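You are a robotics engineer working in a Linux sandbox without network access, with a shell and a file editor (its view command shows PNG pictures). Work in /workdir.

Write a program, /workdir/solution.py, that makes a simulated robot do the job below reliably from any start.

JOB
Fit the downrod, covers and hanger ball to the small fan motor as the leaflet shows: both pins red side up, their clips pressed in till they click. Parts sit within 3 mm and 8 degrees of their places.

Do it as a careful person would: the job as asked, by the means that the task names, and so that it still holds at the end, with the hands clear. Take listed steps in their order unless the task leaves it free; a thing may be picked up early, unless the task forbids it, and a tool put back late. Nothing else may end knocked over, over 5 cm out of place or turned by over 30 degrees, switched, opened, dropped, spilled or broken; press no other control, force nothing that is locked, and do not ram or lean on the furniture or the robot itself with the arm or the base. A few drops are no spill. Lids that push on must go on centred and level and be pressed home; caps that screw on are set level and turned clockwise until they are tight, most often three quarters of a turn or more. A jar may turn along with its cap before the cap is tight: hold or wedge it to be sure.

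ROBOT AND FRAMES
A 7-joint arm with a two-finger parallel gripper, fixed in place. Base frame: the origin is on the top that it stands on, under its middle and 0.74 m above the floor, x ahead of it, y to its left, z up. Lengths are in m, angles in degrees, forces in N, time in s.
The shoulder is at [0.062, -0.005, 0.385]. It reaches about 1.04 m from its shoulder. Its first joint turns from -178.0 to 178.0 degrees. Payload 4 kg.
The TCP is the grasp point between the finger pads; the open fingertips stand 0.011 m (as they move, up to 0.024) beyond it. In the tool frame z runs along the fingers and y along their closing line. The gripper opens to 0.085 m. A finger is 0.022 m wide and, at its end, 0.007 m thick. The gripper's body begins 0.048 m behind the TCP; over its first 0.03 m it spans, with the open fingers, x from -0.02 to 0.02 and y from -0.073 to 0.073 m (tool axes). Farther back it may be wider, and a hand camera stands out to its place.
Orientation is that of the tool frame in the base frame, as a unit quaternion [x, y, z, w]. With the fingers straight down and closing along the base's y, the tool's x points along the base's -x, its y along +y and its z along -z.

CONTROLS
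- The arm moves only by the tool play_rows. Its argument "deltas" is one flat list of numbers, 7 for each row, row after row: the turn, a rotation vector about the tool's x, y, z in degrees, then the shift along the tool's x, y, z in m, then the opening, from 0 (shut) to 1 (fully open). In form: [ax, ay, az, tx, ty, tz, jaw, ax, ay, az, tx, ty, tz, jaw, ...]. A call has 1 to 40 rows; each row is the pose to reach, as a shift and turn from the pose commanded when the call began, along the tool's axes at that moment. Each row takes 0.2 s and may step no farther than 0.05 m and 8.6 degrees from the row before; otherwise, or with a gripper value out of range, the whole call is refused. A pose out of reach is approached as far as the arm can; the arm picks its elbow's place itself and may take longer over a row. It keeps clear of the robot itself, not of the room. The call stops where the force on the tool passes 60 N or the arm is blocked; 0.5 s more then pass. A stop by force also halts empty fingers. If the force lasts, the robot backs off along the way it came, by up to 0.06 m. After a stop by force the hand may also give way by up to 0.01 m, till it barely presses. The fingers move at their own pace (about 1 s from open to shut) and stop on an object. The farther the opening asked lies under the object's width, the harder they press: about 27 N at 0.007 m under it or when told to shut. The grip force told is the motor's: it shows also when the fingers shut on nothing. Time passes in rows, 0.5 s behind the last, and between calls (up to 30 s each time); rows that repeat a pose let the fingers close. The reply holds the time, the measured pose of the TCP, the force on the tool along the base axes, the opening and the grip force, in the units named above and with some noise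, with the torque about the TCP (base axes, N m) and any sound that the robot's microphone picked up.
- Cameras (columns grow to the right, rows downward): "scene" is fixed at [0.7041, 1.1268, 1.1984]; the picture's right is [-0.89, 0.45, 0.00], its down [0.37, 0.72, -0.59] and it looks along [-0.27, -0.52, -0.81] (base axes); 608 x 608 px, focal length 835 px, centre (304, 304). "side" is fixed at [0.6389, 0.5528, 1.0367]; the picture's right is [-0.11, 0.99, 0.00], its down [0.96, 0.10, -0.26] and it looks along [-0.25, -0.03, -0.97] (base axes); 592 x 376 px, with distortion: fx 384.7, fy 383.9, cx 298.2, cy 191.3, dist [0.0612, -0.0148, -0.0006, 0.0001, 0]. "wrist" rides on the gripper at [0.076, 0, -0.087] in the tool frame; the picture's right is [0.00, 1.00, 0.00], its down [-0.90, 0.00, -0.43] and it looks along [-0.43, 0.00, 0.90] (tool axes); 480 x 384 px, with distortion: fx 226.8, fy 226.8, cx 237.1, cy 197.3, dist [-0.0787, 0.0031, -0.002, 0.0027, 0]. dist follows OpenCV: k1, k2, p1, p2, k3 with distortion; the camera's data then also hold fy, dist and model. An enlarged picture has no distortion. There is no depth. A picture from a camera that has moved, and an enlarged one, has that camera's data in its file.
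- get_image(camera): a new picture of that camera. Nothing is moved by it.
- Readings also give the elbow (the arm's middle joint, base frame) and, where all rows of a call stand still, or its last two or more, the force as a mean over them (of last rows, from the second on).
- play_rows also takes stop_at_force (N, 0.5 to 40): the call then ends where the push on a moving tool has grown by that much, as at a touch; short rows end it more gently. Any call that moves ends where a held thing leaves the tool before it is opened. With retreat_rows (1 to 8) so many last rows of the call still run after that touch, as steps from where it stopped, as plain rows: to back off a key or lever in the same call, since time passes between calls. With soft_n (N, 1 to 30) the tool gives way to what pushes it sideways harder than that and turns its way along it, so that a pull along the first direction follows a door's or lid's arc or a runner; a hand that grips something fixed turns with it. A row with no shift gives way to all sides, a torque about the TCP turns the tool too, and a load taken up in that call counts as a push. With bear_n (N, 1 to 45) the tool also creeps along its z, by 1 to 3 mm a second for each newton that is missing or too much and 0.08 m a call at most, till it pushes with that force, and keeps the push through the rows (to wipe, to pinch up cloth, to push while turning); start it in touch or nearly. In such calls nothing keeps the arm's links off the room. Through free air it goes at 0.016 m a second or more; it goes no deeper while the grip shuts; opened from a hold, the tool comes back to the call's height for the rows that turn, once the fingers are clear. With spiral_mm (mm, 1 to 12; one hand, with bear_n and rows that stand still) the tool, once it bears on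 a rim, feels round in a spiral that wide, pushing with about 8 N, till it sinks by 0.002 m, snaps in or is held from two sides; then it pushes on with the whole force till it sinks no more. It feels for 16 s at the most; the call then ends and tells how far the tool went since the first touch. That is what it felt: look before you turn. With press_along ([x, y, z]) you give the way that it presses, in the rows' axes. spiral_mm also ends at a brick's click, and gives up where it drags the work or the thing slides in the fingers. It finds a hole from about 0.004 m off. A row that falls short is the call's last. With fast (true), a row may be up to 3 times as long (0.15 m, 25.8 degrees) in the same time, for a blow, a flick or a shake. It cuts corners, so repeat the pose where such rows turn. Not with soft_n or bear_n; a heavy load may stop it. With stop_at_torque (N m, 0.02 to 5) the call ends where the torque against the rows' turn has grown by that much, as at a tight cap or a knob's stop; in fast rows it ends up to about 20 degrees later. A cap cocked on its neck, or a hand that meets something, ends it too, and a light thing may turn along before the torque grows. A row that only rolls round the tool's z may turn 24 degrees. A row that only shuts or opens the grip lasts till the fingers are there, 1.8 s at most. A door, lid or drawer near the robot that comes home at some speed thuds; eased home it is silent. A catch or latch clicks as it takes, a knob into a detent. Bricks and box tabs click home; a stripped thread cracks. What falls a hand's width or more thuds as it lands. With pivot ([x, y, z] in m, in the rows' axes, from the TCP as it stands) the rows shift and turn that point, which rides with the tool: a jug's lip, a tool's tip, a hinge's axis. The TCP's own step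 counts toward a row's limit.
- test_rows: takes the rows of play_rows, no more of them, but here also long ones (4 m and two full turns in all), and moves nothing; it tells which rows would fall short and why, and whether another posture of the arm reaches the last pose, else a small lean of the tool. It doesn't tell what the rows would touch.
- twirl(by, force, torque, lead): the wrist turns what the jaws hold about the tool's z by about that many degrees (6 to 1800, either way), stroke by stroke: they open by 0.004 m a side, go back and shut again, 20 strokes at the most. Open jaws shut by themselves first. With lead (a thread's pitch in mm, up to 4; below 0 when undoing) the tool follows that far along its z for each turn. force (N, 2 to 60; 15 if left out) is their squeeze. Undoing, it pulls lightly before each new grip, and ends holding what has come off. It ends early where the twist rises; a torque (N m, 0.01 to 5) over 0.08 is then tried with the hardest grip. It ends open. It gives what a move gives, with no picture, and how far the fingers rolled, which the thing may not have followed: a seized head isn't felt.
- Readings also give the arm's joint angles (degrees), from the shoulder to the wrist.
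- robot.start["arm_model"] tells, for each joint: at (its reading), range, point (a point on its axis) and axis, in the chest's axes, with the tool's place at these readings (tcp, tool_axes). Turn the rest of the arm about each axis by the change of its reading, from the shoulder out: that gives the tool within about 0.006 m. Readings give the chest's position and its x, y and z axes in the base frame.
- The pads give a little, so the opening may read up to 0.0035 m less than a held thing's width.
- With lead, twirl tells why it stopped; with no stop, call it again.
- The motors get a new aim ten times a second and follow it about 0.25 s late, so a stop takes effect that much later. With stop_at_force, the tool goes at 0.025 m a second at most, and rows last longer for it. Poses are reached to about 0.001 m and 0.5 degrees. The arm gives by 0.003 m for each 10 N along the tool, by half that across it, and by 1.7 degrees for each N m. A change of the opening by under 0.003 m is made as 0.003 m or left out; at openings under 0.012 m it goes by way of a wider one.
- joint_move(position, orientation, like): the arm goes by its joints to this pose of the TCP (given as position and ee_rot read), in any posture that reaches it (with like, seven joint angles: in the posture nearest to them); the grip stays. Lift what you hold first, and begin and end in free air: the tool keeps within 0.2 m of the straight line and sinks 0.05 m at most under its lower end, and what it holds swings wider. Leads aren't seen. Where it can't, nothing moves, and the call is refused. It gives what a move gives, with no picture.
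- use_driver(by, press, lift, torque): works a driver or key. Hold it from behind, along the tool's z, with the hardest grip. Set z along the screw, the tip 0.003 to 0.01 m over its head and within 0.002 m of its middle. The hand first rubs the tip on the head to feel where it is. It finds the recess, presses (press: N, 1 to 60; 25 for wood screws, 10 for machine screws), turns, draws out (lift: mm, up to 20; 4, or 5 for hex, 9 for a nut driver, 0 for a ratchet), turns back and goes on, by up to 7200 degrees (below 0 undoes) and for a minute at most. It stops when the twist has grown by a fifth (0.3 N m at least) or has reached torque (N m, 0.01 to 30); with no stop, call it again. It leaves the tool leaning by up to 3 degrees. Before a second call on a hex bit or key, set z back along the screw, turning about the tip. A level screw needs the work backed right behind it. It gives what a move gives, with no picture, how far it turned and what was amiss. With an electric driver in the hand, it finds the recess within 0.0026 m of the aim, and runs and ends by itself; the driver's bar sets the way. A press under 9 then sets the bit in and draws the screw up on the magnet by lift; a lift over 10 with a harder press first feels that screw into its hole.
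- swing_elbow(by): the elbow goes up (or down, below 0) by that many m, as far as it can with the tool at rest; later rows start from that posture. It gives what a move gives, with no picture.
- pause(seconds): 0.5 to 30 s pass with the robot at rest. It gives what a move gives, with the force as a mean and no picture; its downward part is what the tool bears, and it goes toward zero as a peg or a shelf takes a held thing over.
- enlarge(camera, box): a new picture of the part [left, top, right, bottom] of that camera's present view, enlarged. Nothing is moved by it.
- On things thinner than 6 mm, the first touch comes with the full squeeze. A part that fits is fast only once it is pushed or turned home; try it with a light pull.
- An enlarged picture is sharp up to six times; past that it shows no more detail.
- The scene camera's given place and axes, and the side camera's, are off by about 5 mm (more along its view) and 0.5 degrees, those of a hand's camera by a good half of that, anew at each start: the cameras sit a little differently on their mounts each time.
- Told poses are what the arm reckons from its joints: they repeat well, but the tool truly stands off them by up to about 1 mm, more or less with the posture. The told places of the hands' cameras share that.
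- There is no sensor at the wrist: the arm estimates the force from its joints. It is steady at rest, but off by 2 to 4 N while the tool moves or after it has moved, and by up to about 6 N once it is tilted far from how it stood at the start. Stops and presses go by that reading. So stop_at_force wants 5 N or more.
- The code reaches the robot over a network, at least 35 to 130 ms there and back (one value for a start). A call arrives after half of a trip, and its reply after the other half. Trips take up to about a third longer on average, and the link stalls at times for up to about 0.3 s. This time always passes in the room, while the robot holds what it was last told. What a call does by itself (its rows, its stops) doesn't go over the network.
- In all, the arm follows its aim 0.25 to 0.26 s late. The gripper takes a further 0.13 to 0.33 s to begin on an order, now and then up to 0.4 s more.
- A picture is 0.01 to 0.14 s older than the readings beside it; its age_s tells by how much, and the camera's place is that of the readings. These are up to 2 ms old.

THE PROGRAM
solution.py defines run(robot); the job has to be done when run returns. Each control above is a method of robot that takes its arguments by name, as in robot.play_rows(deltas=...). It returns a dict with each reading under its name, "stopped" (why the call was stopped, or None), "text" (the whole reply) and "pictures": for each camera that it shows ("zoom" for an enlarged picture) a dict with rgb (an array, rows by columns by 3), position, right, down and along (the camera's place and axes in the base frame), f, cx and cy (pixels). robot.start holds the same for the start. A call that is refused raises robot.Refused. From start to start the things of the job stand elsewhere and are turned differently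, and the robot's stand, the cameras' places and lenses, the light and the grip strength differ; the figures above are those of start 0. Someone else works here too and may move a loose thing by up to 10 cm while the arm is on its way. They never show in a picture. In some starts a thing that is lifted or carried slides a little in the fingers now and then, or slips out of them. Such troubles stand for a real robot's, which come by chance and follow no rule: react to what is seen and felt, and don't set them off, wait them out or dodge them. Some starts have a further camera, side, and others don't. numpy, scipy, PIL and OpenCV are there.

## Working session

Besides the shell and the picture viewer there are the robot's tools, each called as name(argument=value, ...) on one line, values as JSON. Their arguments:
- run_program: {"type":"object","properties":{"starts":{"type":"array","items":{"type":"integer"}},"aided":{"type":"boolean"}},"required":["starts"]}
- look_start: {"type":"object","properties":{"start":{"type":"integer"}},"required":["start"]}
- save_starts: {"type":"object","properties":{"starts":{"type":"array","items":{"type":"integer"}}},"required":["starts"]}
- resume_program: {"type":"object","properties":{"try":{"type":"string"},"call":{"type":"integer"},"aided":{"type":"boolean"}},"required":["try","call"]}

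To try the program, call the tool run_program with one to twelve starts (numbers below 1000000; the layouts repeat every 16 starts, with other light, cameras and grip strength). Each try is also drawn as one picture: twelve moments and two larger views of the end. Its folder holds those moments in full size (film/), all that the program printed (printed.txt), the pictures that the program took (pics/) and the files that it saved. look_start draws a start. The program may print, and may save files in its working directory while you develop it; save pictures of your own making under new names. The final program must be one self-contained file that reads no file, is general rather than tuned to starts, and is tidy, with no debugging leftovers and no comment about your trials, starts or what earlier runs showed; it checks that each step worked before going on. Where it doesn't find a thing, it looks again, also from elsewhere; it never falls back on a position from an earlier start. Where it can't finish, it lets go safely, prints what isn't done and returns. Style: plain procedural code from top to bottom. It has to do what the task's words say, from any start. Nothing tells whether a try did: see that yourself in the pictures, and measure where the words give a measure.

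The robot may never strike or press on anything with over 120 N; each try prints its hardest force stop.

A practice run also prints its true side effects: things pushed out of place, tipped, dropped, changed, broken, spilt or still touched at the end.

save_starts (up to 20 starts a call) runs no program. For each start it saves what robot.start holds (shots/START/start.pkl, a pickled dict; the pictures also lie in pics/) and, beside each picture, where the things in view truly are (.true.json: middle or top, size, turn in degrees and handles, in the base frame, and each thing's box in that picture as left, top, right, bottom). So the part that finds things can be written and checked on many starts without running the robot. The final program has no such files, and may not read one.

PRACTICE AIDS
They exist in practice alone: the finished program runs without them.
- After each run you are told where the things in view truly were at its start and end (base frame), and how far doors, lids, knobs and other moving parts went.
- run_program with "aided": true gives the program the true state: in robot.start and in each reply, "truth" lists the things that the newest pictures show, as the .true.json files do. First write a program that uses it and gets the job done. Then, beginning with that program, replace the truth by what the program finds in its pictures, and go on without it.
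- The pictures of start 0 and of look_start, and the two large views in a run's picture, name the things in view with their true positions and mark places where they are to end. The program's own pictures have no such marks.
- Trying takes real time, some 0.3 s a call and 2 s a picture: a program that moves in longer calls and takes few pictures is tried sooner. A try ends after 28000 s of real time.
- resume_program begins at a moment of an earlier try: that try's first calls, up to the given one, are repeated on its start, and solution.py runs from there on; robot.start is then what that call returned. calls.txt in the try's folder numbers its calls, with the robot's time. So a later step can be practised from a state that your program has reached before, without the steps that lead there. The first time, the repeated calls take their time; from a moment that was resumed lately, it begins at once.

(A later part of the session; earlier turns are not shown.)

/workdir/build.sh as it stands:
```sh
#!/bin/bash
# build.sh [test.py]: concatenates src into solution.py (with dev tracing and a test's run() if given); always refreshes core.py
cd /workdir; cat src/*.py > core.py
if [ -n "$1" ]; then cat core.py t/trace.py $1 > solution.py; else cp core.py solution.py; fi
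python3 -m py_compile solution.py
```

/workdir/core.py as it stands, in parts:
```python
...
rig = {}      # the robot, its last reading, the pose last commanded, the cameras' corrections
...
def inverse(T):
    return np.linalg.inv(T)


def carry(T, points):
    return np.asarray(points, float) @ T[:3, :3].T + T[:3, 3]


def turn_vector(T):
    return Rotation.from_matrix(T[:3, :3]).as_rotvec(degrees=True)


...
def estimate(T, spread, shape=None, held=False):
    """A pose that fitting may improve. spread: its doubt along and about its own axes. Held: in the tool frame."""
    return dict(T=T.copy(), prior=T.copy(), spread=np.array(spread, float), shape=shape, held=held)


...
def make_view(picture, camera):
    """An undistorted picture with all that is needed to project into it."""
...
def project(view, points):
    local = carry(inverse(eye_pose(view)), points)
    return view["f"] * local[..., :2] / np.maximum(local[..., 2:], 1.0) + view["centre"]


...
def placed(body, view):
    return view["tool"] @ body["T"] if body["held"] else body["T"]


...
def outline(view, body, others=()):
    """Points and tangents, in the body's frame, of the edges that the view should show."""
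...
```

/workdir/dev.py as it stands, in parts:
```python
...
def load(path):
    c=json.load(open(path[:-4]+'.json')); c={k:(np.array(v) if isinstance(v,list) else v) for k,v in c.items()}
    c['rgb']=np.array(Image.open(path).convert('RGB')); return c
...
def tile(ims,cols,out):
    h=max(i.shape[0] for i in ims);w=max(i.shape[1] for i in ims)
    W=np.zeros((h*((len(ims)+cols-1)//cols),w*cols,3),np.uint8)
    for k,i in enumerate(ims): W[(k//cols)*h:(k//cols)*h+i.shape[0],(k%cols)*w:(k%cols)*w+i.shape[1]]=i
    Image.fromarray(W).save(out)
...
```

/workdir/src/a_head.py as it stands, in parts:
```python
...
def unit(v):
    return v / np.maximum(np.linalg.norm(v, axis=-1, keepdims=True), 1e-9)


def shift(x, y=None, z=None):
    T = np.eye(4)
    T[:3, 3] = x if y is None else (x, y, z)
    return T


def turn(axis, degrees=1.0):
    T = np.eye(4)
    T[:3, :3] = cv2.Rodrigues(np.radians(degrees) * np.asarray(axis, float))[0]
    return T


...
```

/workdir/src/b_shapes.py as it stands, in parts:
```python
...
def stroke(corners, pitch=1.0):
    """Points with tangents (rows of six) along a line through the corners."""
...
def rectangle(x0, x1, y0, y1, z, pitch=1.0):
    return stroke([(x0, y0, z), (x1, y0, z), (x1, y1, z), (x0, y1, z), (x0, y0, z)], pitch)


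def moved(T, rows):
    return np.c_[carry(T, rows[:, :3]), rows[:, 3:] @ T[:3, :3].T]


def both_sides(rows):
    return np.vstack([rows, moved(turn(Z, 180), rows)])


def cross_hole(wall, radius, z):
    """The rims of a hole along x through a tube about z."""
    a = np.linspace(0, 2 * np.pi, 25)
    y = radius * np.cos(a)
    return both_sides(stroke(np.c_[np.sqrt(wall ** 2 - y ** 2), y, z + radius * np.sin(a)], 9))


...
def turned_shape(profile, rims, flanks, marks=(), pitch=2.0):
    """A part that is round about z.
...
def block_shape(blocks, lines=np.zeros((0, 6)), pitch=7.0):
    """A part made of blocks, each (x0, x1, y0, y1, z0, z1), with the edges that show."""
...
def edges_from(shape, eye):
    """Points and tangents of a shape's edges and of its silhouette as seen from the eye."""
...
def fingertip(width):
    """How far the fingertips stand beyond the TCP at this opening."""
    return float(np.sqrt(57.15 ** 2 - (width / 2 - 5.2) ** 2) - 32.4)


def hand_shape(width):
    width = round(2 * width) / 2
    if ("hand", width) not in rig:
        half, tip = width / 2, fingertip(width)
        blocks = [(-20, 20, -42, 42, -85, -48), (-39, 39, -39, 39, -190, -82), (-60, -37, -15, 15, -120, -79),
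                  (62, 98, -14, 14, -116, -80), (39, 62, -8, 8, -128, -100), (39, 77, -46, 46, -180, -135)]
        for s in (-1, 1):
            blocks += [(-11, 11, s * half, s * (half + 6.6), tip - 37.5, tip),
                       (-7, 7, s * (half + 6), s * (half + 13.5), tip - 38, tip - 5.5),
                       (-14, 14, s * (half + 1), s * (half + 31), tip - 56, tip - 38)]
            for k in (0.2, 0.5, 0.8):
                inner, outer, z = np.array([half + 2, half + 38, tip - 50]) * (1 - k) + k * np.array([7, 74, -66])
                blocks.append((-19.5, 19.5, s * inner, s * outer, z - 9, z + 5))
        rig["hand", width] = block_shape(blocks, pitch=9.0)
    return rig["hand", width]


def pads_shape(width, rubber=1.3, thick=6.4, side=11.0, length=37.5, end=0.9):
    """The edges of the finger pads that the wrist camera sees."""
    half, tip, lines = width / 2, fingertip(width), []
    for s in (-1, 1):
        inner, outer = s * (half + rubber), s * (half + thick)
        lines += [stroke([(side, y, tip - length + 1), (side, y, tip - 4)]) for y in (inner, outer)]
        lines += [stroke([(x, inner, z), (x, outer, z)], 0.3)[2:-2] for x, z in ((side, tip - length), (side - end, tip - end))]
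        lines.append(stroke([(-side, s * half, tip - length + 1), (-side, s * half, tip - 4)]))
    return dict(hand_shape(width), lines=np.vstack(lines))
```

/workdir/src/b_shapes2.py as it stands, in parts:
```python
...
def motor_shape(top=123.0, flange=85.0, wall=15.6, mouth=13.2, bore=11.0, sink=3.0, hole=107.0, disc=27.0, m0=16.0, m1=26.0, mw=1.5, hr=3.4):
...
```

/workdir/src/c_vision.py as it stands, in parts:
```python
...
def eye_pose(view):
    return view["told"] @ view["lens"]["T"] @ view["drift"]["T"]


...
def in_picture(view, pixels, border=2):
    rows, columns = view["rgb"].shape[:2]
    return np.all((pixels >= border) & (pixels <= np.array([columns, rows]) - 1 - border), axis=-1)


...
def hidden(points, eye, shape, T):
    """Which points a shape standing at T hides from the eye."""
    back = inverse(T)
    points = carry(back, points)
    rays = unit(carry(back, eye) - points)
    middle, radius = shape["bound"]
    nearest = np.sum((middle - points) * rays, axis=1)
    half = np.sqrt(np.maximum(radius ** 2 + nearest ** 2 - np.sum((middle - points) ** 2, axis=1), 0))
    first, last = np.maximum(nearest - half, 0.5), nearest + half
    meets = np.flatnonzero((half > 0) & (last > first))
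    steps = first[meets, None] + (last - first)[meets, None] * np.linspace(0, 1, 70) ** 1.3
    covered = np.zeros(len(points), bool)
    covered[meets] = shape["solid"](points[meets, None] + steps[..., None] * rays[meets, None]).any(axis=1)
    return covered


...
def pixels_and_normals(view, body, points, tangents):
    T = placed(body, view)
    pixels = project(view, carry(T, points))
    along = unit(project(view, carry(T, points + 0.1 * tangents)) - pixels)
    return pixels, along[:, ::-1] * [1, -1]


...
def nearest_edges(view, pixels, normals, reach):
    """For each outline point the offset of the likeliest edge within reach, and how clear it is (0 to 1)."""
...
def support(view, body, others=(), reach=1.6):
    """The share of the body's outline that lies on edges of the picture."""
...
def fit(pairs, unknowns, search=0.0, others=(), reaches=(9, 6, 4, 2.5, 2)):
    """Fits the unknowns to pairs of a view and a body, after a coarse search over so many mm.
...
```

```bash
cd /workdir; grep -h -E "REFUSED|can't|no clear" runs/007_*/log.txt; grep joint runs/007_start0/log.txt | head -8 | cut -c1-170; cat >> dev.py <<'E'
import pickle,core
from core import *
np.set_printoptions(precision=2,suppress=True,linewidth=200)
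def lenses(): return dict(wrist=estimate(np.eye(4),[3,3,4,.3,.3,.3]),scene=estimate(np.eye(4),[5,5,10,.5,.5,.5]))
def view(run,n,lens=None):
    d=pickle.load(open(f'runs/{run}/view{n:03d}.pkl','rb')); p=d['picture']; p['rgb']=cv2.imdecode(p['rgb'],1)
    if lens is None:
        lens=lenses()
        for k in lens: lens[k]['T']=d['lens'][k]
    rig.update(tool=d['tool'],width=d['width'],mount=d['mount'],lens=lens)
    v=make_view(p,d['camera']); v.update(id=n,things=d['things'],truth=d['truth'],call=d['call'],reading=d['tool']); return v
def draw(v,bodies=(),scale=1,others=(),text='',crop=None):
    im=cv2.resize(v['rgb'],None,fx=scale,fy=scale,interpolation=cv2.INTER_CUBIC if scale>1 else cv2.INTER_AREA)
    for b in bodies:
        P,T=outline(v,b,[o for o in others if o is not b])
        for u in (project(v,carry(placed(b,v),P))+.5)*scale-.5: im[min(int(round(u[1])),im.shape[0]-1),min(int(round(u[0])),im.shape[1]-1)]=(255,0,255)
    if crop: im=np.ascontiguousarray(im[int(crop[1]*scale):int(crop[3]*scale),int(crop[0]*scale):int(crop[2]*scale)])
    cv2.putText(im,f"{v.get('id','')} {text}",(2,12),0,.45,(0,255,255)); return im
def pt(T): return '%s %s'%(np.round(T[:3,3],2),np.round(Rotation.from_matrix(T[:3,:3]).as_euler('ZYX',degrees=True),2))
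E
cat > sv.py <<'E'
# sv.py run cols width ids... : montage of saved views -> v/a.png
import sys
from dev import *
run,cols,w=sys.argv[1],int(sys.argv[2]),int(sys.argv[3])
ims=[]
for n in sys.argv[4:]:
    v=view(run,int(n)); ims.append(draw(v,scale=min(w/v['rgb'].shape[1],0.8*w/v['rgb'].shape[0])))
tile(ims,cols,'v/a.png')
E
python3 sv.py 007_start0 6 250 $(seq 1 36); python3 - <<'E'
from dev import *
for r in ('007_start0','007_start2'):
    E=np.array([np.r_[(D:=inverse((v:=view(r,n))['reading'])@v['tool'])[:3,3],turn_vector(D)] for n in range(1,30)]); E=E[np.abs(E).sum(1)>1e-6]
    print(E.mean(0),E.std(0))
E
```

```text
  REFUSED joint_move it found no way there; nothing moved [107.  29.  34. 129.  15. -24. 151.]
 #1 joint  t 8.0 [ 31.  -13.2 338.4] [ -24.2  -10.1 -179.8] F [-0.3 -0.8 -1.1] w 85.3   [64 32 -1 77  1 61  0]
 #3 joint  t 13.6 [  0.    0.2 185.6] [-114.2   -0.1  179.9] F [ 0.1 -0.3  0.6] w 85.3   [ 66  44   0  84   0  52 -90]
 #22 joint  t 31.7 [ 53.7  15.  219.8] [  15.2   30.  -179.7] F [-0.5 -0.6  0.5] w 8.4   [ 76  72   1  23  14 111  31]
 #27 joint  t 38.9 [165.1 -12.4 220.1] [-19.6 -19.7 179.9] F [-1.1 -1.3  0.6] w 8.4   [70 49 -1 70  1 42  0]
 #31 joint  t 48.3 [ 97.2  51.8 220.1] [ 140.4   40.2 -179.8] F [-0.5  0.4 -1.5] w 8.4   [  84   38    0  108  -88  -22 -119]
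 #35 joint  t 62.7 [158.1 -68.3 219.5] [-119.9   20.   179.8] F [ 0.  -1.1  0.6] w 8.4   [  50   75  -54   22 -148  -89   82]
 #40 joint  t 70.8 [263.6  58.5 159.2] [-12.3  -9.7 180. ] F [-0.4 -0.5 -0.8] w 8.4   [  71   80  -56   20 -123  -80  170]
 #44 joint  t 91.6 [116.9 103.7 219.6] [ 163.5   50.1 -179.5] F [ 0.2  0.  -1.8] w 8.4   [  68   42  -21  118  -31  -34 -149]
[ 0.09 -0.67  0.02 -0.03  0.02  0.02] [0.38 0.44 0.27 0.04 0.06 0.05]
[-0.27 -0.13 -0.36 -0.06 -0.12 -0.  ] [0.52 0.43 0.26 0.09 0.11 0.07]
```

View /workdir/v/a.png

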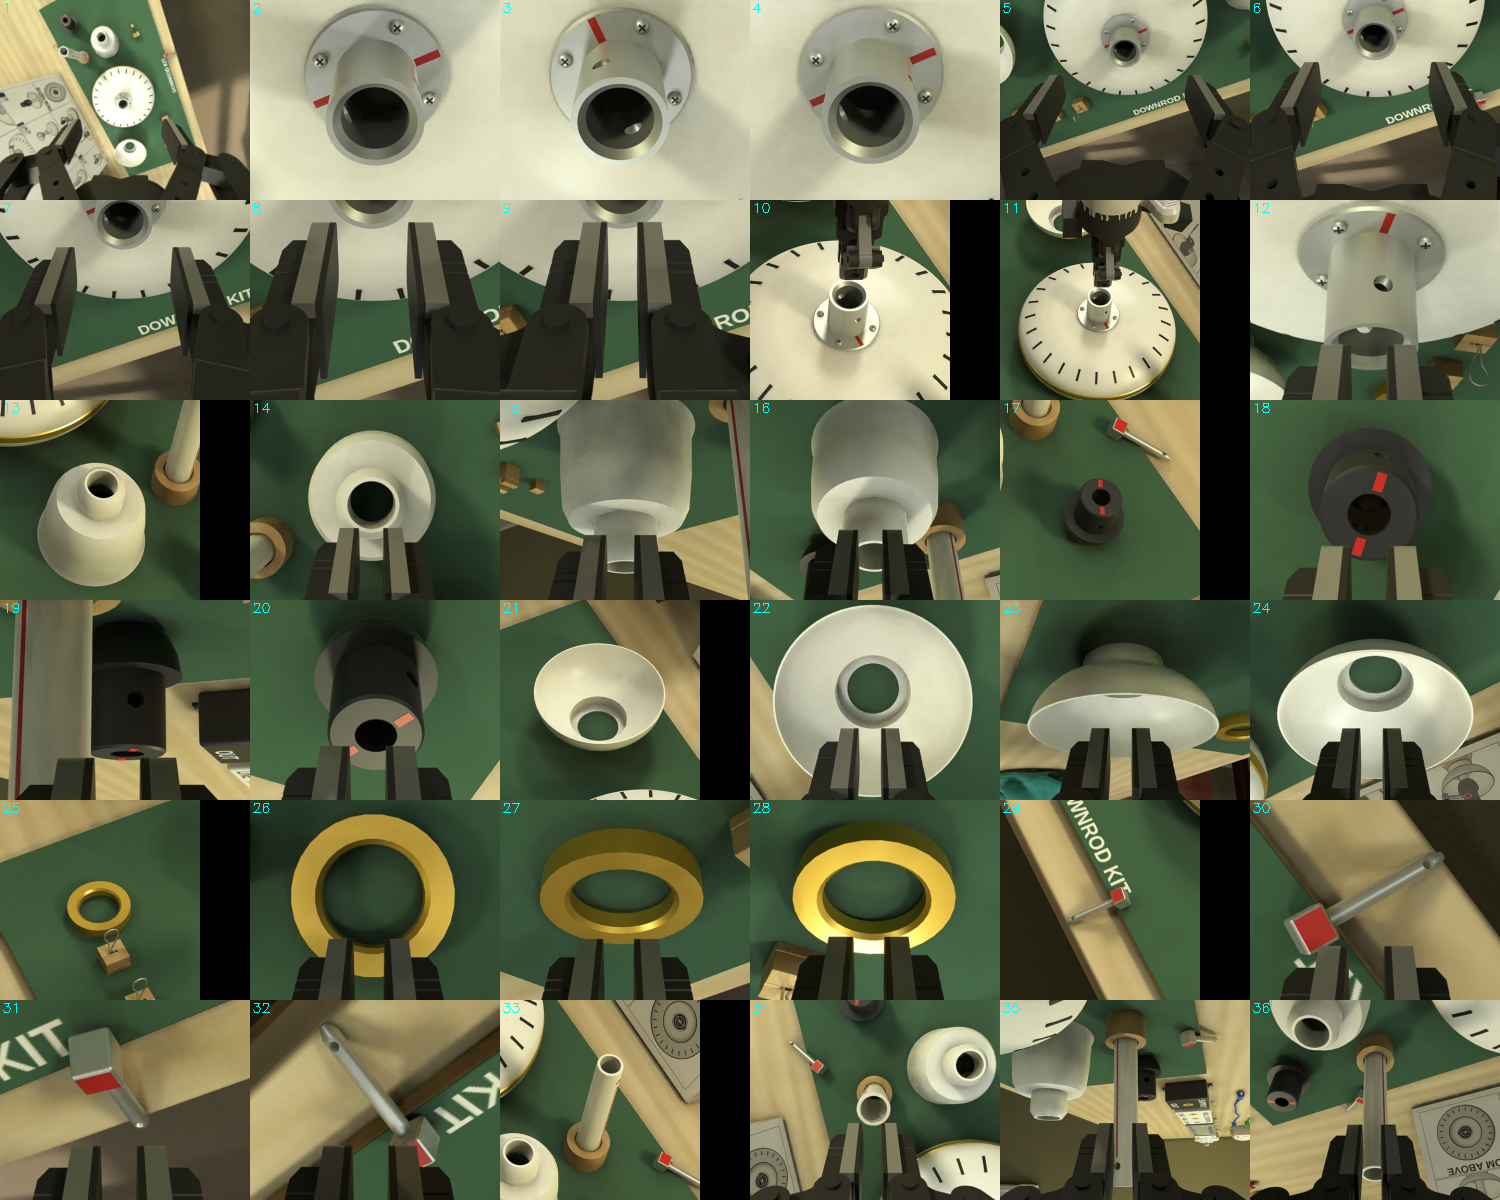

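```bash
cd /workdir; cat >> dev.py <<'E'
from scipy.spatial import cKDTree
from scipy.optimize import least_squares
def refine(pairs,unknowns,par,rebuild,reaches=(6,4,3,2),others=(),psig=2.0):
    """joint fit of poses and shape parameters; rebuild(par) resets the bodies' shapes"""
    keys=list(par); p00=np.array([par[k] for k in keys],float)
    for reach in reaches:
        rebuild(par); obs=[]
        for v,b in pairs:
            P,T=outline(v,b,[o for o in others if o is not b]); px,n=pixels_and_normals(v,b,P,T); o,c=nearest_edges(v,px,n,reach)
            obs.append((P,T,px+o[:,None]*n,n,np.sqrt(c)))
        T0=[u['T'].copy() for u in unknowns]; last=[None]
        def res(x):
            if last[0] is None or np.any(last[0]!=x[:len(keys)]):
                par.update(zip(keys,x)); rebuild(par); last[0]=x[:len(keys)].copy()
            out=[(x[:len(keys)]-p00)/psig]
            for i,u in enumerate(unknowns):
                d=x[len(keys)+6*i:][:6]; u['T']=T0[i]@shift(d[:3])@turn(d[3:]); E=inverse(u['prior'])@u['T']; out.append(np.r_[E[:3,3],turn_vector(E)]/u['spread'])
            for (v,b),(P,T,t,n,c) in zip(pairs,obs):
                Q,U=edges_from(b['shape'],carry(inverse(placed(b,v)),eye_pose(v)[:3,3]))
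                j=cKDTree(np.c_[Q,3*U]).query(np.c_[P,3*T])[1]
                Q=Q[j]+U[j]*np.sum((P-Q[j])*U[j],1)[:,None]
                r=np.sum((project(v,carry(placed(b,v),Q))-t)*n,1); s=0.4*reach
                out.append(c*r/np.sqrt(1+(r/s)**2))
            return np.concatenate(out)
        x=np.r_[[par[k] for k in keys],np.zeros(6*len(unknowns))]
        for it in range(3):
            r=res(x); J=np.array([(res(x+0.004*e)-r)/0.004 for e in np.eye(len(x))]).T
            d=np.linalg.lstsq(J,-r,rcond=None)[0]
            x=min((x+a*d for a in (0,.1,.3,.6,1)),key=lambda y:np.sum(res(y)**2))
        res(x)
    print({k:round(float(v),2) for k,v in par.items()},np.array([support(v,b,others) for v,b in pairs]))
E
cat > t/fit1.py <<'E'
from dev import *
import inspect
def defaults(f): return {k:p.default for k,p in inspect.signature(f).parameters.items() if p.default is not inspect._empty}
pairs=[];unk=[];M=[];L={}
for r in ('007_start0','007_start2'):
    L[r]=l=lenses(); V=[view(r,n,l) for n in (2,3,4,12)]
    m=estimate(V[0]['things']['motor'][0],[1,1,.5,.1,.1,.3],motor_shape()); M.append(m)
    p=[(v,m) for v in V]; u=[m,l['wrist']]+[v['drift'] for v in V]
    print(fit(p,u,search=8)); print(pt(l['wrist']['T']),pt(inverse(m['prior'])@m['T']))
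    pairs+=p;unk+=u
par=defaults(motor_shape); par.pop('top')
def rb(p):
    s=motor_shape(**p)
    for m in M: m['shape']=s
refine(pairs,unk,par,rb)
for r,m in zip(L,M): print(pt(L[r]['wrist']['T']),pt(inverse(m['prior'])@m['T']))
for v,b in pairs: print(pt(v['drift']['T']))
pickle.dump({r:L[r]['wrist']['T'] for r in L},open('t/lens.pkl','wb'))
ims=[draw(v,[b]) for v,b in pairs[2:5]]
for r,n in (('007_start0',9),('007_start0',7),('007_start2',8)):
    v=view(r,n,L[r]); b=estimate(np.eye(4),[1]*6,pads_shape(v['width']),True); ims.append(draw(v,[b]))
tile(ims,3,'v/a.png')
E
time PYTHONPATH=. python3 t/fit1.py
```

```text
Traceback (most recent call last):
  File "/workdir/t/fit1.py", line 1, in <module>
    from dev import *
  File "/workdir/dev.py", line 1, in <module>
    import json,numpy as np,cv2
ModuleNotFoundError: No module named 'cv2'

real	0m0.140s
user	0m0.154s
sys	0m0.021s
```

View /workdir/v/a.png

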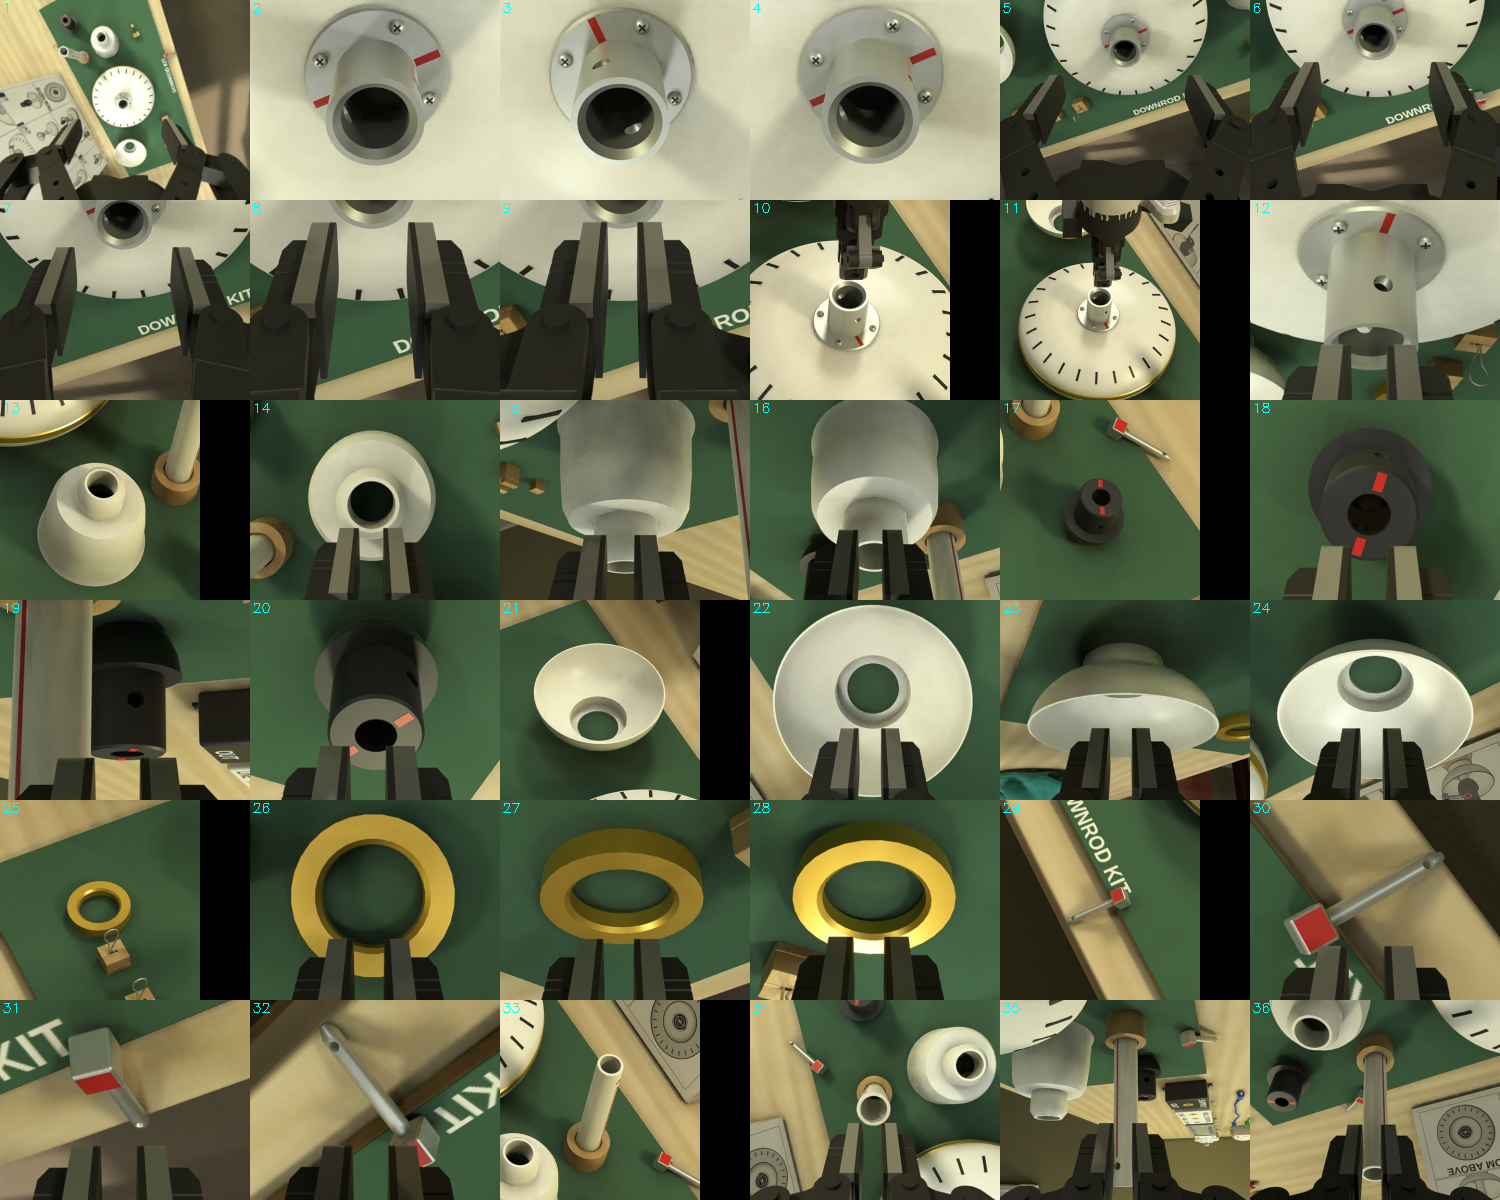

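```bash
cd /workdir; rm v/a.png; time python3 -m t.fit1
```

```text
[0.0, 0.0, 0.0, 0.0]
[0. 0. 0.] [0. 0. 0.] [0. 0. 0.] [0. 0. 0.]
[0.0, 0.0, 0.0, 0.0]
[0. 0. 0.] [0. 0. 0.] [0. 0. 0.] [0. 0. 0.]Traceback (most recent call last):
  File "<frozen runpy>", line 203, in _run_module_as_main
  File "<frozen runpy>", line 88, in _run_code
  File "/workdir/t/fit1.py", line 15, in <module>
    refine(pairs,unk,par,rb)
    ~~~~~~^^^^^^^^^^^^^^^^^^
  File "/workdir/dev.py", line 55, in refine
    P,T=outline(v,b,[o for o in others if o is not b]); px,n=pixels_and_normals(v,b,P,T); o,c=nearest_edges(v,px,n,reach)
                                                                                              ~~~~~~~~~~~~~^^^^^^^^^^^^^^
  File "/workdir/core.py", line 343, in nearest_edges
    strength = edge_strength(view, pixels, normals, offsets)
  File "/workdir/core.py", line 336, in edge_strength
    total = total + sample(view["gx"], spots) * normals[:, :1, None] + sample(view["gy"], spots) * normals[:, 1:, None]
                    ~~~~~~^^^^^^^^^^^^^^^^^^^
  File "/workdir/core.py", line 290, in sample
    return cv2.remap(image, pixels.astype(np.float32), None, cv2.INTER_LINEAR)
           ~~~~~~~~~^^^^^^^^^^^^^^^^^^^^^^^^^^^^^^^^^^^^^^^^^^^^^^^^^^^^^^^^^^
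cv2.error: OpenCV(4.12.0) /io/opencv/modules/imgproc/src/imgwarp.cpp:1703: error: (-215:Assertion failed) !_map1.empty() in function 'remap'


real	0m1.333s
user	0m1.021s
sys	0m0.196s
```

View /workdir/v/a.png

```text
The path /workdir/v/a.png does not exist. Please provide a valid path.
```

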